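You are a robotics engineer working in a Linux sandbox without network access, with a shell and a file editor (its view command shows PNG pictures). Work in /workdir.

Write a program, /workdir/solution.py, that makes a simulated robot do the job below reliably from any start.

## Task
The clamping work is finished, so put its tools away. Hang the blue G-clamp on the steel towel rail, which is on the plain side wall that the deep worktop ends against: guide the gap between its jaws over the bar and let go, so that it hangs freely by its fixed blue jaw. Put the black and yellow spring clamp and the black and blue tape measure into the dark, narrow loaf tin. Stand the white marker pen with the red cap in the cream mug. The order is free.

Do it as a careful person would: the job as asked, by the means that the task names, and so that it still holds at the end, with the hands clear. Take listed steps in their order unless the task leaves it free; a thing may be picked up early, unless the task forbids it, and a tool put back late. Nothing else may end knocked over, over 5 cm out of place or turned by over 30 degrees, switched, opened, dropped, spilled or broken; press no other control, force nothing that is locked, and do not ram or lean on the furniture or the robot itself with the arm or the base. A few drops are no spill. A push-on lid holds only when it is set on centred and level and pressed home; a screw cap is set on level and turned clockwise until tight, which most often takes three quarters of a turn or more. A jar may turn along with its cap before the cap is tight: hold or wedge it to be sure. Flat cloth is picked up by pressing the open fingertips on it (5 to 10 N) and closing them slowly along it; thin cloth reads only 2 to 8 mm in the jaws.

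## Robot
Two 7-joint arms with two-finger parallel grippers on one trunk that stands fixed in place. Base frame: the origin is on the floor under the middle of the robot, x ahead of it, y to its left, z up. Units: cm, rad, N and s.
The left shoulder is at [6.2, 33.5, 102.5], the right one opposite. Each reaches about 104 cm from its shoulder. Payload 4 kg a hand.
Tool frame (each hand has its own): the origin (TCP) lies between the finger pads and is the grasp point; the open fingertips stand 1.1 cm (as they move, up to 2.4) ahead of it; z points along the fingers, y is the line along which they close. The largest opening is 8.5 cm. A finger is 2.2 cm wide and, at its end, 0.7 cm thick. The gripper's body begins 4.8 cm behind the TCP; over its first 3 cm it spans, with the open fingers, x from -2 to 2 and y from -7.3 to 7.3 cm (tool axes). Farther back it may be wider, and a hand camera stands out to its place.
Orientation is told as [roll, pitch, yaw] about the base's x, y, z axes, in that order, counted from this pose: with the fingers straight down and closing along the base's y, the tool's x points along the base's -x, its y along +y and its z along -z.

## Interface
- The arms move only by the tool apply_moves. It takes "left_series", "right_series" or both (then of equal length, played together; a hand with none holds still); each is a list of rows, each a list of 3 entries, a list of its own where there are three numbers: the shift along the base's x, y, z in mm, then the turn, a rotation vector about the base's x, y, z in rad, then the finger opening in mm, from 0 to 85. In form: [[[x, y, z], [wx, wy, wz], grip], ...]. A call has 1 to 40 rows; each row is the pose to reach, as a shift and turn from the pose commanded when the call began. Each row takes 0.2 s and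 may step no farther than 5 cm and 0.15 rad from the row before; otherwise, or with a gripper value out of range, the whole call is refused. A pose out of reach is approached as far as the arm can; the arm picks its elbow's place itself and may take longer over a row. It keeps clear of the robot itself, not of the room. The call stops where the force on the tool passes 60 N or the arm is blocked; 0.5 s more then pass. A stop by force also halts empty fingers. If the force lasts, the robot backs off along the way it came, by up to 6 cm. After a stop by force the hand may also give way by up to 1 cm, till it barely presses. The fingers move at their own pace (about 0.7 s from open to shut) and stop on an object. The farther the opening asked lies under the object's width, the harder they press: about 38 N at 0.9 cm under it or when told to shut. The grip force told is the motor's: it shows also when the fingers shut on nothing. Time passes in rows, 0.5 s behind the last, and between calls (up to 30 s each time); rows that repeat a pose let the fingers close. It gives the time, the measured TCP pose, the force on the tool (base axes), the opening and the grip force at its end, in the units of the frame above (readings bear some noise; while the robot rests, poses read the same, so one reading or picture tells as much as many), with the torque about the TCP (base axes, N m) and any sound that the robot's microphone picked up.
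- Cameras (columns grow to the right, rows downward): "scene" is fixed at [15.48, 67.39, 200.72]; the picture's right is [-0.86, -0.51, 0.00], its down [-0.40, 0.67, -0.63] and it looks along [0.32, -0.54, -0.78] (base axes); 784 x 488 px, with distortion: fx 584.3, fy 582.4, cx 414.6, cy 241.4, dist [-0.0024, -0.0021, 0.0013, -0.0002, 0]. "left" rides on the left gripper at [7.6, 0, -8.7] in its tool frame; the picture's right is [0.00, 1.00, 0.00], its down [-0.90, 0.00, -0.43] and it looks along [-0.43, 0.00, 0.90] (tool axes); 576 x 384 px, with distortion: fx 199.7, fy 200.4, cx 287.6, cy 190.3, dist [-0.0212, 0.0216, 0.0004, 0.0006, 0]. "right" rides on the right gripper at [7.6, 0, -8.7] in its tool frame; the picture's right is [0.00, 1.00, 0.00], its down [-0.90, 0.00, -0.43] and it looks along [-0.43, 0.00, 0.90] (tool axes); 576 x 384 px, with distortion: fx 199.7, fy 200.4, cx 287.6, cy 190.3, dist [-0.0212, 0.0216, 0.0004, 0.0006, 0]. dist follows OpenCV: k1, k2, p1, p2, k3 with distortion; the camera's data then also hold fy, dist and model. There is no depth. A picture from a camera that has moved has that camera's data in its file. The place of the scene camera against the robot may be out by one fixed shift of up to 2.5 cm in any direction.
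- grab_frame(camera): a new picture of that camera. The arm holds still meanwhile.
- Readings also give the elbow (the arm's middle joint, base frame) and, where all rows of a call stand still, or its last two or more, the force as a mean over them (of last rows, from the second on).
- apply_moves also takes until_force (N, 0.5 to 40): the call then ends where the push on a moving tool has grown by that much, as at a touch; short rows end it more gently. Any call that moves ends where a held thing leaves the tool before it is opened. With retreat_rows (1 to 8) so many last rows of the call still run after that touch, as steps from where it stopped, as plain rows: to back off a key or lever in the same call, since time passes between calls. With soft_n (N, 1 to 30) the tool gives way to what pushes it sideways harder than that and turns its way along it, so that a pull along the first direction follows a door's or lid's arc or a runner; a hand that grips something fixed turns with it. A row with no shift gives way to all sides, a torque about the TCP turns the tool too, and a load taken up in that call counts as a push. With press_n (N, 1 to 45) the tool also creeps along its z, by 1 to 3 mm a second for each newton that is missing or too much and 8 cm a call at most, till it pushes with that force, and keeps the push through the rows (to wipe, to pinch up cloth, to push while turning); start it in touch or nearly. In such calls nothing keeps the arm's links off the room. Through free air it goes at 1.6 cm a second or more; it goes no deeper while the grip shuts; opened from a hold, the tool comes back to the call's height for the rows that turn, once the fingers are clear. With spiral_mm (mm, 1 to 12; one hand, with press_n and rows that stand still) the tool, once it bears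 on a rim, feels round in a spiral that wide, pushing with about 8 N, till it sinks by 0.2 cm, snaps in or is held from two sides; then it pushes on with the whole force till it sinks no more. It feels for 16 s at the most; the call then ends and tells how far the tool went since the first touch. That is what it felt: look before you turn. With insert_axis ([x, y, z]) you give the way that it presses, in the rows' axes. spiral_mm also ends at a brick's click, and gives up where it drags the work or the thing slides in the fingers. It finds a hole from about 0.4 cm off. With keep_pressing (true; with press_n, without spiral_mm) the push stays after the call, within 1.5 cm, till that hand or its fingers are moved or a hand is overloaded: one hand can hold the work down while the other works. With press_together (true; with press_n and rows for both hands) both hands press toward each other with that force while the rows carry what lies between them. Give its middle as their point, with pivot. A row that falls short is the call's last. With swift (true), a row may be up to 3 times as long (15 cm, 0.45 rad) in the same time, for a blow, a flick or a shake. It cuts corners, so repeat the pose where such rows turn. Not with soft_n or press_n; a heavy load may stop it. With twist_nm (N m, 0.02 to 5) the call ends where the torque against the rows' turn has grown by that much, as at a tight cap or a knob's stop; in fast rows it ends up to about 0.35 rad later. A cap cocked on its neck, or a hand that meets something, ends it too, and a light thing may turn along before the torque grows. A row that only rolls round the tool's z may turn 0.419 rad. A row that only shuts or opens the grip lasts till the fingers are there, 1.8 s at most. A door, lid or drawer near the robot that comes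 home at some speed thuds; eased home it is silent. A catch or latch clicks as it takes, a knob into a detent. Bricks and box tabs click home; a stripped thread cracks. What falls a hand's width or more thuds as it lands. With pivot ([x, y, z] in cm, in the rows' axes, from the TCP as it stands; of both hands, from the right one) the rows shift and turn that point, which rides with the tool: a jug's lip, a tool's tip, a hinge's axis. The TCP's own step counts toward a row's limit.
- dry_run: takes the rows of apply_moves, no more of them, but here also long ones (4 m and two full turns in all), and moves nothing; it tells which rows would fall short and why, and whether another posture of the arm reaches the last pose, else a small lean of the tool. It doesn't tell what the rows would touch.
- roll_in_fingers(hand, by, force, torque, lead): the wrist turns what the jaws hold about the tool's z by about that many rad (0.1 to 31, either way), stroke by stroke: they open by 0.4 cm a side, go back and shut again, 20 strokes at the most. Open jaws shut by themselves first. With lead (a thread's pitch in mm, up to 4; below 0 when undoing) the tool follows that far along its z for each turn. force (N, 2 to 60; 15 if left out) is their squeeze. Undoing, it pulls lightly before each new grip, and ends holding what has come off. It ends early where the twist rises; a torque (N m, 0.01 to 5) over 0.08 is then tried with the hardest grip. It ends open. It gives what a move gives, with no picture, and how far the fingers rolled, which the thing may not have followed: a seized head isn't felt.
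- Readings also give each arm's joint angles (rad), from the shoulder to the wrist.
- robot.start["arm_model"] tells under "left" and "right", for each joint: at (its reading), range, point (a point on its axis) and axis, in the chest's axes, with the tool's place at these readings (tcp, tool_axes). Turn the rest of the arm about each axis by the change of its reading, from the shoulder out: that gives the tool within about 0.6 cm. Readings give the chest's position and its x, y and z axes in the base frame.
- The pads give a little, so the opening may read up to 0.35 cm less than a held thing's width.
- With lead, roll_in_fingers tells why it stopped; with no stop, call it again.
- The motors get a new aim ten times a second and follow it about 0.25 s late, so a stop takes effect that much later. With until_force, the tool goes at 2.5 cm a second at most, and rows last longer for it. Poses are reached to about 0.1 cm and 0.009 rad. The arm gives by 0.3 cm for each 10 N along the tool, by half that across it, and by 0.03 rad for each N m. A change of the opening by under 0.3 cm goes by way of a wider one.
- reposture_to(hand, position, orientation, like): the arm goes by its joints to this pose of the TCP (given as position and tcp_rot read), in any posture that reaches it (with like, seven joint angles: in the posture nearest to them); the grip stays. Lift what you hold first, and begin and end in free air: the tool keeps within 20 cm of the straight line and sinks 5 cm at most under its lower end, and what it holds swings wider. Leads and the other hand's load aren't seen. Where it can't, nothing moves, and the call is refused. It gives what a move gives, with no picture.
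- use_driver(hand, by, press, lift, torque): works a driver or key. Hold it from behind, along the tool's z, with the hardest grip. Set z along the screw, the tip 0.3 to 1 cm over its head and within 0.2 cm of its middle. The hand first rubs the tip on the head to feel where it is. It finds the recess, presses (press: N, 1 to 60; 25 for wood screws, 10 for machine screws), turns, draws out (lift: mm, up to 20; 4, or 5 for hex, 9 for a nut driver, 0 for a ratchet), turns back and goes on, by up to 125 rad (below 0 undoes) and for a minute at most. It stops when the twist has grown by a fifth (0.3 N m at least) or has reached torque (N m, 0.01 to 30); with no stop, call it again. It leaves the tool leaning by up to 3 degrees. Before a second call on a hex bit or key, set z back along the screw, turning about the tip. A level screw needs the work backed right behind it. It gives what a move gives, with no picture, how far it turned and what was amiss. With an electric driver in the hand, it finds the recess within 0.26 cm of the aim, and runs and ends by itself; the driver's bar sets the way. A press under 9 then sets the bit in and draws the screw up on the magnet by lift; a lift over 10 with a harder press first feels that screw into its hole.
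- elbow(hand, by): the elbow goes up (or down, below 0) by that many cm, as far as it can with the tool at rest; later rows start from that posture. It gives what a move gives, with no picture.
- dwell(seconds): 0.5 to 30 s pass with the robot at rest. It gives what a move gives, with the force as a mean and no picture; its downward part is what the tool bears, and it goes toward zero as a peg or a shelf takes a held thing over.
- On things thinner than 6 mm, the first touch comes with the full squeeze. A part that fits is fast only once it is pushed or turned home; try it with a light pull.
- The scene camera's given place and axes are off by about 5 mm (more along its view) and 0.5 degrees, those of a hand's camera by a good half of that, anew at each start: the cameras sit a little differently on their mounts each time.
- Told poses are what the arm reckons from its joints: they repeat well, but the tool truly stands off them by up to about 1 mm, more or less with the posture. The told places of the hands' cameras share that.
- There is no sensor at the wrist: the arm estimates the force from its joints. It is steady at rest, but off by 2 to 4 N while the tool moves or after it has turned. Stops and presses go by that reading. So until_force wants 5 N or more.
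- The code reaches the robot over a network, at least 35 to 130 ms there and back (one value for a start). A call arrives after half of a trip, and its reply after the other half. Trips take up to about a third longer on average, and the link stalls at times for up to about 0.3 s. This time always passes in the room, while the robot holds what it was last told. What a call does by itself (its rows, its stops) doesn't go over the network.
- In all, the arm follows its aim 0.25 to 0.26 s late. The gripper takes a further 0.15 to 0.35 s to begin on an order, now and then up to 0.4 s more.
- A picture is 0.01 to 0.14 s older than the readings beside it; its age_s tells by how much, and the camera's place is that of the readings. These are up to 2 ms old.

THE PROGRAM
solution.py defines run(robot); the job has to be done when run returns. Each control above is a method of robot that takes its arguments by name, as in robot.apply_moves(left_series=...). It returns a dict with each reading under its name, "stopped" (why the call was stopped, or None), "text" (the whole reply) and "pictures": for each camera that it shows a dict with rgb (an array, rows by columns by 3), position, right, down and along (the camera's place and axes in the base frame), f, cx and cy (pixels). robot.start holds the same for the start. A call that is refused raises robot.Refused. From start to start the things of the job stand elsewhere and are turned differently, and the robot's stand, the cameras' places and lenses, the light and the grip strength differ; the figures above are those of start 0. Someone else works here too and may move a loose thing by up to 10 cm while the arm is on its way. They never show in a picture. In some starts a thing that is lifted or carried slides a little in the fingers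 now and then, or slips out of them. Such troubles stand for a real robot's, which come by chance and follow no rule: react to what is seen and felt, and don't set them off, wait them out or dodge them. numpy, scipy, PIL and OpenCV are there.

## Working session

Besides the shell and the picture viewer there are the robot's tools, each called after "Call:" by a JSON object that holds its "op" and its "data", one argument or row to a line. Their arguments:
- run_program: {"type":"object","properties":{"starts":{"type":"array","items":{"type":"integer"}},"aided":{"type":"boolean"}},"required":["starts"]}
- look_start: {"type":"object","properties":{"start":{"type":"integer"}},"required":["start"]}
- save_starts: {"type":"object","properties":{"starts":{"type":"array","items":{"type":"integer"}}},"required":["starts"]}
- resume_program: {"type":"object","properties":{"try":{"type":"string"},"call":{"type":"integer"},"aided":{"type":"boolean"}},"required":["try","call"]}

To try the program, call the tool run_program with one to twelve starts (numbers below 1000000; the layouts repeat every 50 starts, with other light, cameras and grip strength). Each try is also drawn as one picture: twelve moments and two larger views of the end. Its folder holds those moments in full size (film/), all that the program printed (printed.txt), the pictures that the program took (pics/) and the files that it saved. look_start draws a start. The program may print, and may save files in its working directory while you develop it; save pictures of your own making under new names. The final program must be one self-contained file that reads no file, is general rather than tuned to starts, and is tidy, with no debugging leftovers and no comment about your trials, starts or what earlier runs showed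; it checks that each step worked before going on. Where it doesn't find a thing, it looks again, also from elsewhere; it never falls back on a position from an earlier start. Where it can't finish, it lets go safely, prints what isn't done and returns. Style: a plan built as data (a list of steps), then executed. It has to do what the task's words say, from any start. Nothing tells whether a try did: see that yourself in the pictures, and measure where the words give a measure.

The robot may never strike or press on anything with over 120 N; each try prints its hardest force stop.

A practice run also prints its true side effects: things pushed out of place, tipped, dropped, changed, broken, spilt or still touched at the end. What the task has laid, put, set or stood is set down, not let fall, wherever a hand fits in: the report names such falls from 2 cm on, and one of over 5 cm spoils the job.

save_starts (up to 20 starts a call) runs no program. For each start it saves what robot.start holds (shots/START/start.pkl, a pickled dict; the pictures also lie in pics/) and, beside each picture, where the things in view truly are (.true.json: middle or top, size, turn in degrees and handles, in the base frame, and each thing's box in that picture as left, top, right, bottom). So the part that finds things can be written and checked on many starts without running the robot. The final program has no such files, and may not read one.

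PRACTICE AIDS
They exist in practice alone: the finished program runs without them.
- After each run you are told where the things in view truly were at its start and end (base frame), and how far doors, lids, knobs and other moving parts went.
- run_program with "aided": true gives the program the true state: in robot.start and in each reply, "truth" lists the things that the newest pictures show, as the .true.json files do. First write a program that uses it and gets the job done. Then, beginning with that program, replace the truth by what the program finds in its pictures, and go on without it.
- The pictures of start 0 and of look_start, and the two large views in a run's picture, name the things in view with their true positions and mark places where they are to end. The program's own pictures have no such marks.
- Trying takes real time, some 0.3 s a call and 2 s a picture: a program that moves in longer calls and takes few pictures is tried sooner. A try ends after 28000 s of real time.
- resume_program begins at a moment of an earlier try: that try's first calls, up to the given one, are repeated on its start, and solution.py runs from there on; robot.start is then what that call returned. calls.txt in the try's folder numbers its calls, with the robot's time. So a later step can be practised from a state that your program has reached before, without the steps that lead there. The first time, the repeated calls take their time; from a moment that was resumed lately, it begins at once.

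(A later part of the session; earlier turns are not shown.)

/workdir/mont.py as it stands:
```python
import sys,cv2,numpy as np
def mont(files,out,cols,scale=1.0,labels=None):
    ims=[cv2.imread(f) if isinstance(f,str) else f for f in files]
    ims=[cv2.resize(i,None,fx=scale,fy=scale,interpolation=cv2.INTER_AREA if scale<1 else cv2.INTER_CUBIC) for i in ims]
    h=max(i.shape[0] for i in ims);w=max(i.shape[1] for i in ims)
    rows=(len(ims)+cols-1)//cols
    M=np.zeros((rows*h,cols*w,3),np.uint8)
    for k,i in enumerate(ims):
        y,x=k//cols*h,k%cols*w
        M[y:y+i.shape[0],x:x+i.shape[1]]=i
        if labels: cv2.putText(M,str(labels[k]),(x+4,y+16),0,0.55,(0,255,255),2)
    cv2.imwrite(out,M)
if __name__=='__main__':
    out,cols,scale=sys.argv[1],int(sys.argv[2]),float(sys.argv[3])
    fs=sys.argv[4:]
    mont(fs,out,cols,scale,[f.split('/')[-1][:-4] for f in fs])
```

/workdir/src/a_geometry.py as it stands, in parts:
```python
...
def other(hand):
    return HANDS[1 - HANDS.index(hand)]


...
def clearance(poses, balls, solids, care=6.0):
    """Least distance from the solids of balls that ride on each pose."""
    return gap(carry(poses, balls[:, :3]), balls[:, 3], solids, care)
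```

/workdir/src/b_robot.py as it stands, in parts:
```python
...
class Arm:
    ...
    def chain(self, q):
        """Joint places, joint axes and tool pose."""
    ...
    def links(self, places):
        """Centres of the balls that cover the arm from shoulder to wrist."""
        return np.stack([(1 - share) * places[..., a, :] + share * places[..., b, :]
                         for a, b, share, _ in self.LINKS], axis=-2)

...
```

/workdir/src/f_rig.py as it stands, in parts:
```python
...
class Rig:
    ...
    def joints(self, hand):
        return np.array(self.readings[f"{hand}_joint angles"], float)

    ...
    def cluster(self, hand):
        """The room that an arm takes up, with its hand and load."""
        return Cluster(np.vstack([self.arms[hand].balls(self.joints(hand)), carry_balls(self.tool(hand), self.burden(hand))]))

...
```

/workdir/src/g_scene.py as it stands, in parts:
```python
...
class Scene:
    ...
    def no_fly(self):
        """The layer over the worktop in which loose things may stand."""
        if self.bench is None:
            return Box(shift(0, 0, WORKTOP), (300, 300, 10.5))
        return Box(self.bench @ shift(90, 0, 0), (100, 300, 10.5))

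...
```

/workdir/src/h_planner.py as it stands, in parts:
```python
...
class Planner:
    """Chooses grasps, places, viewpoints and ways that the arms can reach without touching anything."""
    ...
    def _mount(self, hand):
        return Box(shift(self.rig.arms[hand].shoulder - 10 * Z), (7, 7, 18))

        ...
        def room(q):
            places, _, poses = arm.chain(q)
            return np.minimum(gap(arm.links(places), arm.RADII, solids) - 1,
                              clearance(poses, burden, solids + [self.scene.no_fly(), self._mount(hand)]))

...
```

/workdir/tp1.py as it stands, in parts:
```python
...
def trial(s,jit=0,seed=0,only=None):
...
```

```bash
cd /workdir; cat src/h_planner.py; cat lib.py dev.py tp1.py
```

```text
# ------------------------------------------------------------------ planning

PLAY = 2.0
HANDOVER_COST = 2.5


@dataclass
class Grasps:
    """Tool poses in a thing's frame, with the width that each pinches."""
    tools: np.ndarray
    widths: np.ndarray
    costs: np.ndarray

    def __getitem__(self, index):
        return Grasps(self.tools[index], self.widths[index], self.costs[index])

    @property
    def openings(self):
        return np.minimum(self.widths + PLAY, WIDE_OPEN)

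    def strain(self, shape, poses):
        """Cost of the thing's weight turning it about the closing line, for each pose and grasp."""
        pads = self.tools[:, :3, 3] + self.tools[:, :3, 2]
        return 0.025 * shape.weight * abs(poses[:, 2, :3] @ np.cross(shape.centre - pads, self.tools[:, :3, 1]).T)


def site_grasps(shape):
    """Every approach to every site that keeps the open hand off the thing, with each one's bite."""
    angle, flip = combinations(np.radians(np.arange(0, 360, 15)), [0, np.pi])
    rows = []
    for site in shape.sites:
        frame = facing(site.point, Z if abs(site.closing[2]) < 0.5 else X, site.closing) @ turn(Z, -np.pi / 2)
        tools = frame @ turn(Y, angle) @ turn(Z, flip) @ shift(0, 0, site.bite - fingertip(site.width))
        balls = np.vstack([finger_balls(min(site.width + PLAY, WIDE_OPEN)), HAND_BODY])
        free = clearance(tools[:, None] @ shift(-np.arange(0, 6, 0.7)[:, None] * Z), balls, shape.solids(np.eye(4))).min(axis=1)
        rows += [(tool, site.width, site.cost + 0.5 * max(0.6 - room, 0), site.bite) for tool, room in zip(tools, free) if room > 0.15]
    tools, widths, costs, bites = map(np.array, zip(*rows))
    return Grasps(tools, widths, costs), bites


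def hand_gaps(first, second):
    """Clearance between two hands on one thing, for each pair of their grasps."""
    a, b = ([carry_balls(tool, hand_balls(opening)) for tool, opening in zip(each.tools, each.openings)] for each in (first, second))
    starts, b = np.cumsum([0] + [len(balls) for balls in b[:-1]]), np.vstack(b)
    return np.array([np.minimum.reduceat(Cluster(balls).distance(b[:, :3]) - b[:, 3], starts) for balls in a])


@dataclass
class Stroke:
    """Straight moves of one hand through its key poses, begun in a given posture."""
    hand: str
    keys: np.ndarray
    posture: np.ndarray
    opening: float
    cost: float
    index: int


@dataclass
class Options:
    """Many possible strokes: their costs so far, finger openings, and a way to get their key poses."""
    costs: np.ndarray
    openings: np.ndarray
    keys: callable


class Planner:
    """Chooses grasps, places, viewpoints and ways that the arms can reach without touching anything."""

    def __init__(self, rig, scene):
        self.rig, self.scene = rig, scene
        self.random = np.random.default_rng(0)
        self.site_grasps = {name: site_grasps(shape) for name, shape in SHAPES.items() if shape.sites}
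        self.onward = {}
        self.parked = {}
        for hand, arm in rig.arms.items():
            pose = shift(arm.shoulder * [1, 1.05, 1] + [24, 0, 26]) @ FINGERS_DOWN
            self.parked[hand] = Stroke(hand, pose[None], self._postures(hand, pose[None, None], TRUNK)[1][0], WIDE_OPEN, 0, 0)

    def _surroundings(self, hand):
        """The room as it is while the other arm is parked."""
        rest = self.parked[other(hand)]
        balls = [self.rig.arms[rest.hand].balls(rest.posture), carry_balls(rest.keys[0], hand_balls(WIDE_OPEN))]
        return self.scene.room() + [Cluster(np.vstack(balls) + [0, 0, 0, 3])]

    def _mount(self, hand):
        return Box(shift(self.rig.arms[hand].shoulder - 10 * Z), (7, 7, 18))

    def _postures(self, hand, keys, solids, near=None):
        """For each series of tool poses, the cost of the best way to hold the arm, and its first posture."""
        arm, near = self.rig.arms[hand], self.rig.joints(hand) if near is None else near
        q = arm.postures(keys.reshape(-1, 4, 4)).reshape(keys.shape[:2] + (-1, 7))
        links = arm.links(arm.chain(q[:, :, :len(arm.SWIVELS)])[0])
        room = np.tile(gap(links, arm.RADII, solids, care=8.0).min(axis=1), 4)
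        margin = arm.margin(q).min(axis=1)
        jump = abs(np.diff(q, axis=1)).max(axis=(1, 3), initial=0)
        change = abs(q[:, 0] - near)
        costs = (0.3 * np.tile(arm.SWIVELS, 4) ** 2 + 0.1 * change.max(axis=-1) + 0.03 * change.sum(axis=-1)
                 + 2 * np.maximum(0.45 - margin, 0) + 0.1 * (8 - room) + 0.3 * jump)
        costs[(margin < 0.12) | (room < 2) | (jump > 1.0)] = np.inf
        best = costs.argmin(axis=1)
        return costs.min(axis=1), q[np.arange(len(q)), 0, best]

    def _rate(self, hand, options, solids, groups=None, room=None, near=None):
        """Total costs and postures of the options, worked out until each group's best is known."""
        arm, room = self.rig.arms[hand], room or self._surroundings(hand)
        groups = np.zeros(len(options.costs), int) if groups is None else groups
        waiting = np.argsort(options.costs)[:np.isfinite(options.costs).sum()]
        best, totals, postures = np.full(groups.max(initial=0) + 1, np.inf), np.full(len(groups), np.inf), {}
        for _ in range(60):
            batch, waiting = waiting[:250], waiting[250:]
            if not len(batch):
                break
            keys = options.keys(batch)
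            steps = keys[:, :-1, None] + np.diff(keys, axis=1)[:, :, None] * np.arange(3)[:, None, None] / 3
            steps = np.concatenate([steps.reshape(len(keys), -1, 4, 4), keys[:, -1:]], axis=1)
            free = np.where(arm.slack(arm.wrists(keys)).min(axis=1) > 1.2, 1.5, -1.0)
            for balls, against, spare, chosen in [(HAND_BODY, room + solids + [self._mount(hand)], 0.7, True)] + [
                    (finger_balls(opening), self.scene.fittings() + solids, 0.0, options.openings[batch] == opening)
                    for opening in np.unique(options.openings[batch])]:
                chosen = chosen & (free > 0.2)
                free[chosen] = np.minimum(free[chosen], clearance(steps[chosen], balls, against, 2.2).min(axis=1) - spare)
            batch, keys, free = (each[free > 0.2] for each in (batch, keys, free))
            if len(batch):
                costs, q = self._postures(hand, keys, room + solids, near)
                totals[batch] = options.costs[batch] + costs + 0.6 * (1.5 - free) ** 2
                postures.update(zip(batch, q))
                np.minimum.at(best, groups[batch], totals[batch])
                waiting = waiting[options.costs[waiting] + 0.5 < best[groups[waiting]]]
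        return totals, postures

    def _traced(self, hand, keys, q, solids):
        """The exact first posture, if the arm can follow the keys from it."""
        arm = self.rig.arms[hand]
        q, reached = arm.follow(q, keys[0], rounds=8)
        way = [q]
        for pose in [pose for a, b in zip(keys, keys[1:]) for pose in between(a, b, 3.0, 0.15)]:
            q, arrived = arm.follow(q, pose)
            way.append(q)
            reached &= arrived
        way = np.array(way)
        fine = reached and arm.margin(way).min() > 0.06 and gap(arm.links(arm.chain(way)[0]), arm.RADII, solids).min() > 1
        return way[0] if fine else None

    def _strokes(self, hand, options, totals, postures, room=None):
        """The rated options that bear a close check, best first."""
        for index in np.argsort(totals)[:min(25, np.isfinite(totals).sum())]:
            keys = options.keys(np.array([index]))[0]
            posture = self._traced(hand, keys, postures[index], room or self._surroundings(hand))
            if posture is not None:
                yield Stroke(hand, keys, posture, options.openings[index], totals[index], index)

    def _best(self, hand, options, solids, room=None, near=None):
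        rating = self._rate(hand, options, solids, room=room, near=near)
        return next(self._strokes(hand, options, *rating, room), None)

    def _pick_options(self, hand, name):
        """Grasps from above that keep the fingertips just off the worktop, and how each then holds the thing."""
        pose, (grasps, bites) = self.scene.poses[name], self.site_grasps[name]
        tools = pose @ grasps.tools
        index, roll = combinations(np.flatnonzero((tools[:, 2, 2] < -0.65) & (abs(tools[:, 2, 1]) < 0.3)),
                                   np.radians([-24, -16, -8, 0, 8, 16, 24]))
        grasps, tools, bites = grasps[index], tools[index], bites[index]
        points = tools[:, :3, 3] + (fingertip(grasps.widths) - bites)[:, None] * tools[:, :3, 2]
        tools = shift(points) @ spin(roll[:, None] * unit(np.cross(tools[:, :3, 1], Z))) @ shift(-points) @ tools
        lowest = np.minimum(*[tools[:, 2, 3] + fingertip(opening) * tools[:, 2, 2] - 1.1 * abs(tools[:, 2, 0])
                              - (opening / 2 + 0.7) * abs(tools[:, 2, 1]) for opening in (grasps.widths, grasps.openings)])
        back = np.maximum(WORKTOP + 0.25 - lowest, 0) / -tools[:, 2, 2]
        bites = bites - back - grasps.widths / 2 * np.tan(abs(roll))
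        tools, holds = (each @ shift(-back[:, None] * Z) for each in (tools, grasps.tools))
        keys = np.stack([self.rig.arms[hand].eased(shift(12 * Z) @ tools), tools @ shift(-5 * Z), tools, shift(3 * Z) @ tools], axis=1)
        costs = (grasps.costs + grasps.strain(SHAPES[name], pose[None])[0] + 0.8 * np.maximum(0.7 - bites, 0)
                 + (1 + 0.5 * SHAPES[name].weight) * abs(roll) + 0.5 * (1 + tools[:, 2, 2]))
        costs[bites < -0.25] = np.inf
        return Options(costs, grasps.openings, lambda batch: keys[batch]), Grasps(holds, grasps.widths, costs)

    def _place_options(self, hand, name, goals, grasps):
        """Every goal with every grasp: the way in, and then the hand drawn back."""
        arm, count = self.rig.arms[hand], len(grasps.costs)
        costs = goals.costs[:, None] + grasps.costs + grasps.strain(SHAPES[name], goals.ways[:, -1])
        for key in (1, -1):
            costs[arm.slack(carry(goals.ways[:, key], arm.wrists(grasps.tools))) < 1.2] = np.inf
        costs[carry(goals.ways[:, -1], arm.wrists(grasps.tools))[..., 2] < WORKTOP + 8] = np.inf

        def keys(batch):
            tools = goals.ways[batch // count] @ grasps.tools[batch % count, None]
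            tools[:, 0] = arm.eased(tools[:, 0])
            return np.concatenate([tools, tools[:, -1:] @ shift(-5 * Z)], axis=1)

        return Options(costs.ravel(), np.tile(grasps.openings, len(goals.costs)), keys)

    def _direct_costs(self, hand, name, goals, grasps, each=True):
        """What it costs to bring the thing home in each grasp, or in the most promising ones."""
        groups = np.tile(np.arange(len(grasps.costs)), len(goals.costs))
        options = self._place_options(hand, name, goals, grasps)
        totals = self._rate(hand, options, self.scene.solids(name), groups * each)[0]
        return totals.reshape(-1, len(grasps.costs)).min(axis=0, initial=np.inf)

    def _passing_costs(self, name, grasps, onward):
        """What it costs to pass the thing from each grasp to each site grasp of the other hand, and go on."""
        gaps = hand_gaps(grasps, self.site_grasps[name][0])
        return np.where(gaps > 1.5, HANDOVER_COST + 0.5 * np.maximum(3.5 - gaps, 0) + onward, np.inf)

    def _onward_costs(self, hand, name, home):
        """What it costs a hand to bring the thing home from each site grasp, with one more handover at most."""
        if (name, home) not in self.onward:
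            grasps, goals = self.site_grasps[name][0], self.scene.goals(name, home)
            direct = {each: self._direct_costs(each, name, goals, grasps) for each in HANDS}
            self.onward[name, home] = {each: np.minimum(
                direct[each], grasps.costs + self._passing_costs(name, grasps, direct[other(each)]).min(axis=1)) for each in HANDS}
        return self.onward[name, home][hand]

    def pick(self, name, home, hands=HANDS):
        """The best stroke to pick a thing up for its way home, and how the thing will then sit in the tool."""
        goals, solids, rated, found = self.scene.goals(name, home), self.scene.solids(name), [], []
        for hand in hands:
            options, holds = self._pick_options(hand, name)
            holds.costs, postures = self._rate(hand, options, solids, np.arange(len(holds.costs)))
            rated.append((hand, options, holds, postures, np.argsort(holds.costs)[:min(120, np.isfinite(holds.costs).sum())]))
        for passing in (False, True):
            for hand, options, holds, postures, good in [each for each in rated if len(each[-1])]:
                totals = np.full(len(holds.costs), np.inf)
                if passing:
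                    onward = self._onward_costs(other(hand), name, home)
                    totals[good] = holds.costs[good] + self._passing_costs(name, holds[good], onward).min(axis=1)
                else:
                    totals[good] = self._direct_costs(hand, name, goals, holds[good], each=False)
                stroke = next(self._strokes(hand, options, totals, postures), None)
                if stroke:
                    found.append((stroke, inverse(holds.tools[stroke.index])))
            if any(stroke.cost < 2 * HANDOVER_COST for stroke, _ in found):
                break
        if not found:
            raise Setback(f"no grasp of the {name} leads to the {home}")
        return min(found, key=lambda each: each[0].cost)

    def _present_grasp(self, hand):
        return Grasps(inverse(self.rig.loads[hand].pose)[None], np.array([self.rig.opening(hand)]), np.zeros(1))

    def place(self, hand, home):
        """The best stroke that brings what the hand holds home, if there is one."""
        name = self.rig.loads[hand].name
        options = self._place_options(hand, name, self.scene.goals(name, home), self._present_grasp(hand))
        return self._best(hand, options, self.scene.solids(name))

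    def handover(self, giver, home, limit=np.inf):
        """Strokes of giver and taker, and the thing's pose in the taker's tool, if that costs under the limit."""
        name, taker, grasp = self.rig.loads[giver].name, other(giver), self._present_grasp(giver)
        shape, grasps = SHAPES[name], self.site_grasps[name][0]
        costs = self._passing_costs(name, grasp, self._onward_costs(taker, name, home))[0]
        room = self.scene.room() + [self.scene.no_fly()]
        for index in np.argsort(costs)[:min(6, (costs < limit).sum())]:
            places = self.random.uniform([38, -12, 114], [60, 12, 130], (2500, 3))
            poses = shift(places) @ spin(Rotation.random(len(places), self.random).as_rotvec())
            pair = Grasps(np.array([grasp.tools[0], grasps.tools[index]]), np.array([grasp.widths[0], grasps.widths[index]]), None)
            totals = pair.strain(shape, poses).sum(axis=1)
            keys = {giver: poses[:, None] @ pair.tools[0] @ shift(np.array([[0], [-8]]) * Z),
                    taker: poses[:, None] @ pair.tools[1] @ shift(np.array([[-8], [0]]) * Z)}
            for hand, arm in self.rig.arms.items():
                wrists = arm.wrists(keys[hand])
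                totals += 0.06 * np.maximum(15 - wrists[:, 0, 1] * np.sign(arm.shoulder[1]), 0)
                totals[(arm.slack(wrists).min(axis=1) < 4) | (wrists[:, 0, 2] < WORKTOP + 20)] = np.inf
            chosen, postures = np.argsort(totals)[:min(200, np.isfinite(totals).sum())], {}
            for hand in HANDS:
                if len(chosen):
                    costs_of_hand, postures[hand] = self._postures(hand, keys[hand][chosen], room)
                    totals[chosen] += costs_of_hand
            for i in np.argsort(totals[chosen])[:min(20, np.isfinite(totals[chosen]).sum())]:
                strokes = []
                for hand, opening in zip((giver, taker), pair.openings):
                    beside = Cluster(self.rig.arms[other(hand)].balls(postures[other(hand)][i]) + [0, 0, 0, 4])
                    series = keys[hand][chosen[i]]
                    posture = self._traced(hand, series, postures[hand][i], room + [beside])
                    if posture is not None and clearance(series, hand_balls(opening), room + [beside]).min() > 2:
                        strokes.append(Stroke(hand, series, posture, opening, costs[index], index))
                if len(strokes) == 2:
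                    return strokes[0], strokes[1], inverse(pair.tools[1])
        return None

    def viewpoint(self, hand, points, distance, direction, near=None, count=3000):
        """A pose from which the hand's camera sees the points, from about the given distance and direction."""
        arm, middle, burden = self.rig.arms[hand], points.mean(axis=0), self.rig.burden(hand)
        usual = (near.keys[0] if near else self.rig.tool(hand))
        vectors = self.random.normal(size=(count, 3)) * self.random.uniform(0, 1.3, (count, 1))
        spots = unit(self.random.uniform([-0.6, -0.65, 1], [0.6, 0.15, 1], (count, 3)))
        reach = self.random.uniform(0.9, 1.3, count)
        tools = spin(vectors) @ shift(-usual[:3, 3]) @ usual
        tools[:, :3, 3] = middle - np.einsum("nij,nj->ni", tools[:, :3, :3], carry(CAMERA_IN_TOOL, spots * distance * reach[:, None]))
        cameras = tools @ CAMERA_IN_TOOL
        rays = unit(carry(inverse(cameras), points))
        seen = (abs(rays[..., 0]) < 1.25 * rays[..., 2]) & (abs(rays[..., 1]) < 0.85 * rays[..., 2])
        for *centre, radius in carry_balls(inverse(CAMERA_IN_TOOL), burden):
            if np.linalg.norm(centre) > radius + 2:
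                seen &= rays @ centre < np.sqrt(np.dot(centre, centre) - radius ** 2)
        askew = np.arccos(np.clip(unit(cameras[:, :3, 3] - middle) @ unit(direction), -1, 1))
        costs = 4 * (1 - seen.mean(axis=1)) + 1.5 * askew + reach + 0.25 * np.linalg.norm(vectors, axis=1)
        solids = self.scene.solids() + [self.scene.no_fly()]
        costs[(seen.mean(axis=1) < 0.6) | (arm.slack(arm.wrists(tools)) < 3)
              | (clearance(tools, burden, self._surroundings(hand) + solids) < 3)] = np.inf
        options = Options(costs, np.full(count, self.rig.opening(hand)), lambda batch: tools[batch, None])
        return self._best(hand, options, solids, near=near.posture if near else None)

    def route(self, hand, goal):
        """Postures from the present one to the goal, between which the joints can go straight."""
        arm, start, burden = self.rig.arms[hand], self.rig.joints(hand), self.rig.burden(hand)
        solids = self.scene.room() + self.scene.solids() + [self.rig.cluster(other(hand))]

        def room(q):
            places, _, poses = arm.chain(q)
            return np.minimum(gap(arm.links(places), arm.RADII, solids) - 1,
                              clearance(poses, burden, solids + [self.scene.no_fly(), self._mount(hand)]))

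        ends = np.array([start, goal])
        tight = room(ends)[:, None] - 0.3

        def passable(a, b):
            way = np.linspace(a, b, 3 + int(abs(b - a).sum() / 0.08))
            return (room(way) > np.minimum((tight + 8 * cdist(ends, way, "chebyshev")).min(axis=0), 3.0)).all()

        if passable(start, goal):
            return ends
        samples = start + (goal - start) * self.random.uniform(-0.2, 1.2, (900, 1)).clip(0, 1)
        samples += self.random.normal(size=samples.shape) * self.random.uniform(0.05, 0.9, (len(samples), 1))
        nodes = np.vstack([ends, samples[(arm.margin(samples) > 0.15) & (room(samples) > 3)][:200]])
        lengths, checked = cdist(nodes, nodes) + 0.3, set()
        for _ in range(400):
            before, path = dijkstra(lengths, indices=0, return_predecessors=True)[1], [1]
            while path[0] > 0:
                path.insert(0, before[path[0]])
            if path[0] < 0:
                break
            for edge in set(zip(path, path[1:])) - checked:
                if not passable(*nodes[list(edge)]):
                    lengths[edge] = lengths[edge[::-1]] = 0
                    break
                checked.add(edge)
            else:
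                return nodes[path]
        raise Setback(f"no free way was found for the {hand} arm")
import glob,time,sys
for f in sorted(glob.glob('/workdir/src/*.py')): exec(compile(open(f).read(),f,'exec'))
from dev import *
from mont import mont
np.set_printoptions(precision=2,suppress=True,linewidth=200)
def toolpose(d,h):
    P=shift(d[h+'_position']); P[:3,:3]=Rotation.from_euler('xyz',d[h+'_tcp_rot']).as_matrix(); return P@FINGERS_DOWN
def arms_of(d): return {h:Arm(d['arm_model'][h],np.array(d['chest position'])) for h in HANDS}
def balls_of(d,arms): return np.vstack([np.vstack([arms[h].balls(np.array(d[h+'_joint angles'])),carry_balls(toolpose(d,h),hand_outline(d[h+'_gripper_width']))]) for h in HANDS])
def overlay(c,items,k=2,cover=None):
    c=dict(c); c.update(f=c['f']*k,fy=c['fy']*k,cx=c['cx']*k+(k-1)/2,cy=c['cy']*k+(k-1)/2); im=cv2.resize(c['rgb'][...,::-1],None,fx=k,fy=k,interpolation=cv2.INTER_CUBIC)
    for n,P,col in items:
        S=SHAPES[n]; L=np.zeros(im.shape[:2],np.uint8); W=carry(P,S.corners)
        if ((W-c['position'])@c['along']).min()<1: continue
        uv=np.clip(proj(c,W),-5000,5000); dep=np.linalg.norm(carry(P,S.middles)-c['position'],axis=1)
        for i in np.argsort(-dep):
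            cl=S.parts[i].colour
            cv2.fillConvexPoly(L,cv2.convexHull((uv[S.spans[i]:S.spans[i+1]]*16).astype(np.int32)),1+S.colours.index(cl.split()[-1]) if cl else 9,shift=4)
        im[cv2.morphologyEx(L,cv2.MORPH_GRADIENT,np.ones((2,2)))>0]=col
    if cover is not None:
        L=cv2.resize((cover<900).astype(np.uint8),im.shape[1::-1],interpolation=0); im[cv2.morphologyEx(L,cv2.MORPH_GRADIENT,np.ones((2,2)))>0]=(255,0,255)
    return im
def perr(n,P,Q):
    a=np.degrees(apart(P,Q)[1])
    if SHAPES[n].symmetric: a=min(a,180-a)
    return P[:2,3]-Q[:2,3],a
import json,pickle,os,numpy as np
def load(s):
    d=pickle.load(open(f'/workdir/shots/{s}/start.pkl','rb'))
    T={}
    for c in ['scene','left','right']:
        for t in json.load(open(f'/workdir/shots/{s}/pics/000_{c}.true.json'))['things']: T.setdefault(t['name'],t)
    return d,T
SS=sorted(int(s) for s in os.listdir('/workdir/shots'))
import cv2
def proj(c,P):
    P=np.asarray(P,float); d=P-c['position']
    z=d@c['along']; x=d@c['right']/z; y=d@c['down']/z
    k1,k2,p1,p2,k3=c['dist']; r=x*x+y*y; s=1+k1*r+k2*r*r+k3*r**3
    return np.stack([c['f']*(x*s+2*p1*x*y+p2*(r+2*x*x))+c['cx'],c['fy']*(y*s+p1*(r+2*y*y)+2*p2*x*y)+c['cy']],-1)
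def ortho(c,o,ex,ey,xr,yr,ppc=35,grid=True):
    xs=np.arange(xr[0],xr[1],1/ppc); ys=np.arange(yr[1],yr[0],-1/ppc)
    P=np.array(o)+xs[None,:,None]*np.array(ex)+ys[:,None,None]*np.array(ey)
    uv=proj(c,P).astype(np.float32)
    im=cv2.remap(c['rgb'][...,::-1].copy(),uv[...,0],uv[...,1],cv2.INTER_CUBIC)
    im=np.clip(im*1.35,0,255).astype(np.uint8)
    if grid:
        for x in range(int(np.ceil(xr[0])),int(xr[1])+1):
            for y in range(int(np.ceil(yr[0])),int(yr[1])+1):
                cv2.circle(im,(int((x-xr[0])*ppc),int((yr[1]-y)*ppc)),2 if x%5==0 and y%5==0 else 1,(0,0,255) if x*y==0 else (0,255,0),-1)
    return im
def fr(t,z):
    a=np.radians(t['yaw']); c=t.get('centre',t.get('top'))
    return [c[0],c[1],z],[np.cos(a),np.sin(a),0],[-np.sin(a),np.cos(a),0]
def ray(c,u,v): return c['along']+c['right']*(u-c['cx'])/c['f']+c['down']*(v-c['cy'])/c['fy']
def onz(c,u,v,z):
    d=ray(c,u,v); return c['position']+d*(z-c['position'][2])/d[2]
def onx(c,u,v,x):
    d=ray(c,u,v); return c['position']+d*(x-c['position'][0])/d[0]
def pic(path):
    c=json.load(open(path[:-4]+'.json')); c={k:(np.array(v) if isinstance(v,list) else v) for k,v in c.items()}
    c['rgb']=cv2.imread(path)[...,::-1].copy(); return c
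TN={'G-clamp':'g clamp','spring clamp':'spring clamp','tape measure':'tape measure','marker pen':'marker pen','loaf tin':'loaf tin','mug':'mug'}
def true_pose(name,T):
    t=T.get(TN.get(name,name))
    if t is None: return None
    a=np.radians(t['yaw']); c=np.array(t.get('centre',t.get('top')),float)
    P=np.eye(4); P[:2,:2]=[[np.cos(a),-np.sin(a)],[np.sin(a),np.cos(a)]]
    if name=='spring clamp': c+=P[:3,1]*-2.15; c[2]+=.05
    if name=='mug':
        if 'centre' in t: c+=P[:3,0]*-1.85
        c[2]=90
    if name=='loaf tin': c[2]=90
    if name=='towel rail': c[2]=110; P[:2,:2]=P[:2,:2]@[[0,-1],[1,0]]
    P[:3,3]=c; return P
from lib import *
class Fake:
    Refused=RuntimeError
    def __init__(s,d): s.start=d
def setq(rig,h,q,w=None):
    P=rig.arms[h].chain(q)[2]; rig.readings[h+'_joint angles']=q; rig.readings[h+'_position']=P[:3,3]
    rig.readings[h+'_tcp_rot']=Rotation.from_matrix((P@FINGERS_DOWN)[:3,:3]).as_euler('xyz')
    if w is not None: rig.readings[h+'_gripper_width']=w
def lean(P): return int(round(np.degrees(np.arccos(np.clip(-P[2,2],-1,1)))))
def desc(G):
    g=inverse(G); p=g[:3,3]+g[:3,2]*1.5; return '(%.0f,%.0f %s)'%(p[0],p[1],'xyz'[abs(g[:3,1]).argmax()])
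def trial(s,jit=0,seed=0,only=None):
    d,T=load(s); rig=Rig(Fake(d)); sc=Scene(); rng=np.random.default_rng(seed)
    sc.poses={n:true_pose(n,T) for n in SHAPES if true_pose(n,T) is not None}
    if MUG not in sc.poses: sc.poses[MUG]=sc.poses[TIN]@shift(-25,-8,0) if (sc.poses[TIN]@shift(-25,0,0))[1,3]>sc.poses[TIN][1,3] else sc.poses[TIN]@shift(25,8,0)
    sc.spare_places=dict(sc.poses); sc.set_rail(true_pose('towel rail',T)); pl=Planner(rig,sc); out=[]
    def go(st):
        o=other(st.hand)
        r=pl.route(st.hand,st.posture); setq(rig,st.hand,st.posture); return len(r)-2
    for h in HANDS: go(pl.parked[h])
    for n,home in ((G_CLAMP,RAIL),(SPRING_CLAMP,TIN),(TAPE,TIN),(MARKER,MUG)):
        if only and n not in only: continue
        t0=time.time(); txt=n[:2]+':'
        try:
            st,G=pl.pick(n,home); h=st.hand; v=go(st)
            txt+='%s%s l%d r%d c%.1f'%(h[0].upper(),desc(G),lean(st.keys[2]),np.degrees(abs(np.arcsin(st.keys[2][2,1]))),st.cost)
            rig.loads[h]=Load(n,G); setq(rig,h,st.posture,round(st.opening-2,1)); del sc.poses[n]
            for k in range(3):
                st=pl.place(h,home); lim=st.cost if st else np.inf
                ho=pl.handover(h,home,lim) if lim>HANDOVER_COST+1.5 and k<2 else None
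                if not ho: break
                v+=go(ho[0]); setq(rig,other(h),rig.joints(other(h)),ho[1].opening); v+=go(ho[1]); del rig.loads[h]; setq(rig,h,rig.arms[h].follow(ho[0].posture,ho[0].keys[1])[0]); g=h; h=other(h)
                rig.loads[h]=Load(n,ho[2]); setq(rig,h,rig.arms[h].follow(ho[1].posture,ho[1].keys[1])[0],ho[1].opening-2); v+=go(pl.parked[g]); txt+=' >%s%s'%(h[0].upper(),desc(ho[2]))
            if st is None: raise Setback('no place')
            v+=go(st); P=st.keys[3]@rig.loads[h].pose; sc.poses[n]=P; sc.homes[n]=home; del rig.loads[h]
            txt+=' put l%d c%.1f'%(lean(st.keys[3]),st.cost)+(' z%.1f'%(P[2,3]-90) if home==TIN else '')
            if home==TIN: sc.poses[n]=flat(P[0,3],P[1,3],yaw_of(P),90.4)@SHAPES[n].rests[0]
            v+=go(pl.parked[h]); txt+=' v%d'%v
        except Setback as e: txt+=' FAIL '+str(e); rig.loads.clear(); [setq(rig,h,pl.parked[h].posture) for h in HANDS]
        out.append(txt+' %.0fs'%(time.time()-t0))
    print(s,*out,sep=' | ',flush=True)
if __name__=='__main__':
    for s in map(int,sys.argv[1:]): trial(s)
```

View /workdir/start0/pics/000_scene.png

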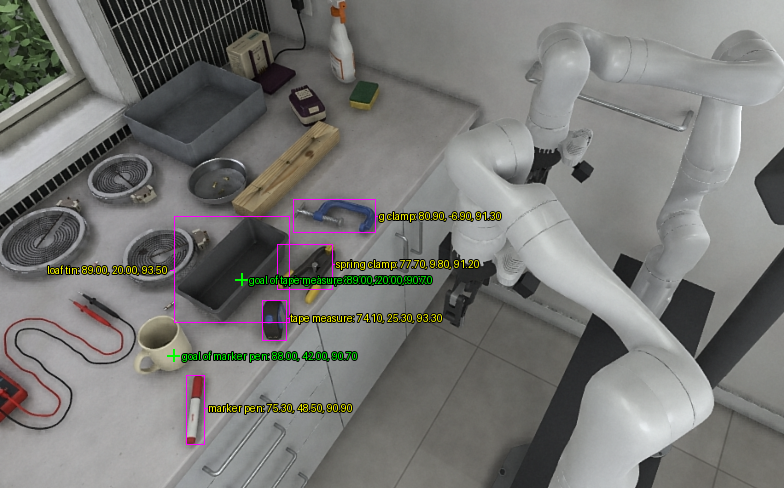

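```bash
cd /workdir; cat tv1.py tp2.py; ls runs; (python tp1.py 1 3 4 5 6 8 9 10 > /tmp/a.txt 2>&1 &); python tp1.py 11 12 13 14 15 16 17 18 > /tmp/b.txt 2>&1; sleep 5; cat /tmp/a.txt /tmp/b.txt
```

```text
from lib import *
ORDER=[G_CLAMP,MUG,SPRING_CLAMP,TAPE,TIN,MARKER]
M={n:[] for n in ORDER}
for s in map(int,sys.argv[1:]) if len(sys.argv)>1 else SS:
    d,T=load(s); arms=arms_of(d); t0=time.time(); p=Picture(d['pictures']['scene'],balls_of(d,arms)); found={}; out=[]
    places=[(x,y) for x in (15,45,75,105) for y in np.arange(-105,106,30) if 15<np.hypot(x-6,abs(y)-33)<100]
    for n in ORDER*2:
        oth=[(SHAPES[k],v.pose) for k,v in found.items() if v.merit>.45 and k!=n]
        if n in found and found[n].merit>.45: found[n]=settle(SHAPES[n],p,found[n].pose,oth)
        else: found[n]=seek(SHAPES[n],p,places,16,oth)
    E={n:perr(n,found[n].pose,true_pose(n,T)) for n in ORDER if true_pose(n,T) is not None}
    off=np.median([e[0] for e in E.values()],axis=0)
    for n in E: M[n].append(found[n].merit)
    bad=['%s %.1f/%d m%.2f v%.1f|'%(n[:2],np.linalg.norm(e[0]-off),e[1],found[n].match,found[n].visible) for n,e in E.items() if np.linalg.norm(e[0]-off)>1.5 or e[1]>20]
    if bad: print(s,'%.1fs'%(time.time()-t0),*bad)
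    cv2.imwrite(f'view/s{s}.png',overlay(d['pictures']['scene'],[(n,v.pose,(0,255,0)) for n,v in found.items()],1,p.cover))
for n in M: print(n,np.percentile(M[n],[0,10,50,100]))
from tp1 import *
import warnings; warnings.simplefilter('ignore')
d,T=load(29); rig=Rig(Fake(d)); sc=Scene()
sc.poses={n:true_pose(n,T) for n in SHAPES}; sc.spare_places=dict(sc.poses); sc.set_rail(true_pose('towel rail',T)); pl=Planner(rig,sc)
for n,(g,b) in pl.site_grasps.items():
    from collections import Counter
    print(n,len(b),dict(Counter(desc(inverse(t)) for t in g.tools)))
g=pl.site_grasps[G_CLAMP][0]; goals=sc.goals(G_CLAMP,RAIL)
c=pl._direct_costs('right',G_CLAMP,goals,g)
for t,k in zip(g.tools,c):
    if np.isfinite(k) and abs(t[2,1])<.5 and t[2,2]<0: print(desc(inverse(t)),t[:3,2],t[:3,0],'%.1f'%k)
o,h=pl._pick_options('right',G_CLAMP); c,_=pl._rate('right',o,sc.solids(G_CLAMP),np.arange(len(o.costs)))
print(np.isfinite(o.costs).sum(),np.isfinite(c).sum())
for i in np.argsort(c)[:8]: print(desc(inverse(h.tools[i])),h.tools[i][:3,2],'%.1f %.1f'%(o.costs[i],c[i]))
n=SPRING_CLAMP; goals=sc.goals(n,TIN); print(len(goals.costs),np.sort(goals.costs)[:10])
o,h=pl._pick_options('left',n); c,_=pl._rate('left',o,sc.solids(n),np.arange(len(o.costs)))
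for i in np.argsort(c)[:6]: print(desc(inverse(h.tools[i])),h.tools[i][:3,2],'%.1f %.1f'%(o.costs[i],c[i]))
for j in np.argsort(goals.costs)[:3]:
    P=goals.ways[j,-1]; print((inverse(sc.poses[TIN])@P)[:3].round(2).tolist())
    for i in np.argsort(c)[:4]: print('   ',clearance(P@h.tools[i],finger_balls(3.5),sc.solids(n)),end='')
003_start29
004_start0
005_start29
006_start29
1 | G-:L(-4,-0 x) l30 r0 c4.7 >R(3,3 z) put l39 c1.2 v1 1s | sp:L(-2,-3 y) l15 r0 c3.3 put l33 c2.7 z3.2 v3 5s | ta:L(0,0 y) l0 r0 c1.5 put l24 c0.9 z3.9 v1 4s | ma:L(5,0 y) l30 r0 c1.4 put l60 c0.4 v2 1s
3 | G-:R(2,4 y) l0 r0 c5.4 >L(-3,1 z) put l84 c1.6 v5 3s | sp:L(-2,-3 y) l30 r0 c3.6 put l34 c2.6 z3.2 v1 5s | ta:L(0,0 y) l24 r23 c2.9 put l26 c1.1 z4.4 v2 2s | ma:L(5,0 y) l15 r0 c1.5 put l75 c0.3 v1 1s
4 | G-:R(-4,0 x) l15 r0 c3.2 FAIL no free way was found for the right arm 4s | sp:R(-2,-3 y) l8 r7 c3.4 put l27 c2.6 z3.2 v2 8s | ta:L(0,0 y) l0 r0 c1.7 put l24 c0.8 z3.9 v1 3s | ma:L(5,0 y) l15 r0 c1.2 put l75 c0.3 v1 1s
5 | G-:L(-3,3 x) l17 r7 c6.0 >R(3,3 z) put l39 c1.1 v2 2s | sp:L(-2,3 y) l15 r0 c3.3 put l21 c2.7 z4.2 v1 4s | ta:L(0,0 y) l15 r0 c1.5 put l3 c1.0 z4.2 v1 3s | ma:L(5,-0 y) l0 r0 c1.4 put l76 c0.8 v1 1s
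6 | G-:L(-4,0 x) l31 r7 c4.7 put l87 c2.3 v2 2s | sp:L(-2,-3 y) l8 r7 c3.6 put l27 c2.7 z3.2 v2 7s | ta:L(0,0 y) l8 r7 c2.3 put l24 c1.0 z3.9 v1 2s | ma:L(5,0 y) l15 r0 c2.1 put l75 c0.8 v3 3s
8 | G-:L(-4,0 x) l30 r0 c3.2 put l87 c2.2 v3 1s | sp:L(-2,-3 y) l8 r7 c3.6 put l27 c2.7 z3.2 v2 5s | ta:L(0,0 y) l15 r0 c1.6 put l3 c1.0 z4.2 v1 2s | ma:L(5,0 y) l15 r0 c1.6 put l61 c0.7 v1 1s
/workdir/tp1.py:35: UserWarning: Gimbal lock detected. Setting third angle to zero since it is not possible to uniquely determine all angles.
  v+=go(st); P=st.keys[3]@rig.loads[h].pose; sc.poses[n]=P; sc.homes[n]=home; del rig.loads[h]
9 | G-:R(-4,0 x) l30 r0 c2.8 put l87 c1.7 FAIL no free way was found for the right arm 4s | sp:L(-2,-3 y) l8 r7 c3.6 put l27 c2.7 z3.2 v0 5s | ta:L(0,0 y) l0 r0 c1.6 put l24 c0.9 z3.9 v1 3s | ma:L(5,-0 y) l0 r0 c1.3 put l90 c0.7 v1 1s
10 | G-:L(-4,0 x) l0 r0 c5.3 >R(3,3 z) put l24 c1.1 v1 2s | sp:L(-5,-3 y) l8 r7 c3.8 put l38 c2.3 z3.2 v3 5s | ta:L(-0,-0 y) l15 r0 c1.5 put l28 c1.0 z3.9 v1 4s | ma:L(5,-0 y) l0 r0 c1.2 put l90 c0.7 v3 1s
/workdir/tp1.py:35: UserWarning: Gimbal lock detected. Setting third angle to zero since it is not possible to uniquely determine all angles.
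  v+=go(st); P=st.keys[3]@rig.loads[h].pose; sc.poses[n]=P; sc.homes[n]=home; del rig.loads[h]
11 | G-:R(-4,0 x) l30 r0 c2.6 put l87 c1.5 v2 1s | sp:L(-2,-3 y) l15 r0 c3.5 put l35 c2.6 z4.6 v1 5s | ta:L(-0,-0 y) l15 r0 c1.5 put l3 c0.9 z4.2 v1 4s | ma:L(5,-0 y) l0 r0 c2.0 put l90 c0.7 v2 1s
12 | G-:R(-4,0 x) l15 r0 c2.1 put l88 c1.5 v4 2s | sp:R(-2,-3 y) l15 r0 c3.7 put l33 c2.8 z3.2 v1 2s | ta:L(-0,-0 y) l17 r7 c2.3 put l34 c1.3 z4.4 v2 2s | ma:L(4,-0 y) l15 r0 c2.4 put l91 c1.5 v2 0s
13 | G-:R(3,4 y) l45 r0 c7.5 >L(-3,2 z) >R(3,3 z) put l39 c1.1 v5 3s | sp:L(-2,-3 y) l15 r0 c3.4 put l35 c2.8 z4.6 v1 6s | ta:L(0,0 y) l0 r0 c1.7 put l12 c1.3 z5.0 v0 3s | ma:L(5,0 y) l0 r0 c1.4 put l76 c0.9 v0 0s
14 | G-:R(2,4 y) l0 r0 c5.6 >L(-3,1 z) put l84 c2.0 v3 5s | sp:L(-2,-3 y) l15 r0 c3.4 put l35 c2.7 z4.6 v3 7s | ta:L(-0,-0 y) l17 r7 c2.0 put l28 c1.1 z3.9 v1 4s | ma:L(5,-0 y) l0 r0 c1.1 put l90 c0.5 v1 1s
15 | G-:L(-4,0 x) l30 r0 c2.8 put l87 c1.3 v3 1s | sp:L(-2,-3 y) l15 r0 c3.5 put l33 c2.8 z3.2 v0 4s | ta:L(0,0 y) l0 r0 c1.7 put l24 c0.9 z3.9 v1 2s | ma:L(-5,-0 y) l15 r0 c3.0 put l75 c1.9 v2 2s
16 | G-:R(2,4 y) l15 r0 c5.3 >L(-3,1 z) put l84 c1.3 v4 4s | sp:L(-2,3 y) l30 r0 c3.5 put l34 c2.7 z3.2 v2 7s | ta:L(-0,-0 y) l15 r0 c2.0 put l19 c1.4 z3.8 v2 6s | ma:L(5,0 y) l15 r0 c1.2 put l75 c0.3 v2 1s
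17 | G-:L(1,4 y) l45 r0 c5.4 >R(-3,1 z) put l84 c1.1 v2 2s | sp:L(-2,-3 y) l8 r7 c3.5 put l27 c2.3 z3.2 v3 5s | ta:L(0,-0 x) l0 r0 c2.5 put l12 c1.1 z4.2 v1 5s | ma:L(-5,-0 y) l0 r0 c2.8 put l90 c2.1 v1 1s
18 | G-:L(-4,0 x) l30 r0 c2.8 put l87 c1.9 v2 2s | sp:L(-2,-3 y) l8 r7 c3.6 put l27 c2.7 z3.2 v0 6s | ta:L(0,0 y) l8 r7 c2.2 put l24 c1.0 z3.9 v1 2s | ma:L(5,0 y) l15 r0 c1.2 put l75 c0.3 v3 2s
```

```bash
cd /workdir; cat > tp3.py <<'E'
from tp1 import *
import warnings; warnings.simplefilter('ignore')
orig=Planner.route
def route(self,hand,goal):
    try: return orig(self,hand,goal)
    except Setback:
        arm, start, burden = self.rig.arms[hand], self.rig.joints(hand), self.rig.burden(hand)
        solids = self.scene.room() + self.scene.solids() + [self.rig.cluster(other(hand))]
        print(hand,start,goal)
        for q in np.linspace(start,goal,11):
            pl,_,P=arm.chain(q)
            print(P[:3,3],[ (i,round(float(g),1)) for i,s in enumerate(solids) for g in [gap(arm.links(pl),arm.RADII,[s])] if g<4],[ (i,round(float(g),1)) for i,s in enumerate(solids+[self.scene.no_fly(), self._mount(hand)]) for g in [clearance(P,burden,[s])] if g<3])
        print(len(self.scene.room()),len(solids))
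        raise
Planner.route=route
for s in (4,9,29): trial(s,only=[G_CLAMP])
E
python tp3.py
```

```text
right [-0.51  0.56 -0.93  1.36 -2.51 -1.26 -0.79] [-2.23  0.82  0.    2.39 -1.17  1.56 -1.44]
[ 60.68 -34.4  104.88] [] [(50, 0.8)]
[ 64.33 -47.6  101.47] [] [(50, -2.0)]
[ 64.01 -60.1   98.49] [] [(50, -5.0)]
[ 60.38 -70.34  95.54] [] [(3, 1.7), (7, 2.3), (50, -8.2)]
[ 54.38 -77.32  92.46] [(4, 1.4), (6, 1.0)] [(3, -5.3), (4, 1.7), (6, 0.9), (7, -0.9), (50, -10.9)]
[ 47.08 -80.63  89.53] [(4, -4.5), (6, 1.0)] [(3, -8.6), (4, -1.8), (6, -0.4), (7, -4.3), (50, -10.1)]
[ 39.54 -80.36  87.39] [(3, 2.9), (4, -4.3)] [(3, -8.2), (4, 1.6), (7, -7.2), (50, -6.2)]
[ 32.71 -77.22  86.89] [(4, -1.2)] [(3, -4.8), (7, -8.6), (50, 1.5)]
[ 27.13 -72.43  88.79] [(4, 1.1), (5, 1.8)] [(3, 0.5), (7, -7.5)]
[ 22.68 -67.5   93.41] [] [(7, -3.3)]
[ 18.42 -63.62 100.46] [(7, 3.9)] []
11 50
4 | G-:R(-4,0 x) l15 r0 c3.2 FAIL no free way was found for the right arm 4s
right [-0.16  0.74 -0.4   2.31  0.1  -1.36 -1.41] [ 0.87  0.62  2.4   1.16 -0.6   2.38 -1.96]
[ 66.46 -20.63 102.2 ] [] []
[ 69.58 -29.08  92.54] [] [(7, -1.9), (58, 2.6), (61, 2.1)]
[ 69.54 -39.95  87.34] [] [(3, 0.5), (7, -6.2)]
[ 66.86 -50.37  86.79] [] [(3, -5.3), (7, -6.8)]
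[ 62.41 -58.17  89.94] [(4, 1.4), (5, 2.2)] [(3, -7.8), (4, -1.6), (5, 0.0), (7, -3.6)]
[ 57.16 -62.25  95.4 ] [] [(3, -7.0), (4, -3.1), (5, -3.2), (7, 1.9)]
[ 51.87 -62.44 101.96] [] [(3, -3.5), (4, 0.5), (5, -3.3)]
[ 46.9  -59.18 108.84] [] [(3, 1.6)]
[ 42.18 -53.16 115.63] [] []
[ 37.37 -45.05 122.09] [] []
[ 32.09 -35.48 127.99] [] []
11 63
9 | G-:R(-4,0 x) l30 r0 c2.8 put l87 c1.7 FAIL no free way was found for the right arm 3s
right [ 0.89  0.25  1.09  1.7  -1.39  1.35 -1.35] [ 0.18  0.75  0.39  2.14  0.59  1.61 -1.1 ]
[ 53.49  -5.66 122.07] [] []
[ 50.51  -7.94 113.01] [] []
[ 46.35 -11.48 105.34] [] [(50, -2.2)]
[ 41.29 -15.93  99.42] [] [(7, 2.0), (50, -6.9)]
[ 35.73 -20.96  95.46] [] [(7, -2.2), (50, -3.6)]
[ 30.15 -26.3   93.46] [] [(7, -4.3), (50, -0.8)]
[ 25.02 -31.71  93.26] [] [(7, -4.5), (50, -0.5), (51, -0.4)]
[ 20.78 -37.06  94.52] [] [(7, -3.2), (50, 1.2), (51, -1.7)]
[ 17.75 -42.24  96.79] [] [(7, -0.8), (50, 1.9), (51, -1.0)]
[ 16.13 -47.22  99.53] [] [(7, 2.2), (50, 0.3)]
[ 15.97 -51.96 102.16] [] [(50, -0.8)]
11 50
29 | G-:L(4,4 y) l15 r0 c5.5 >R(-4,-0 x) FAIL no free way was found for the right arm 5s
```

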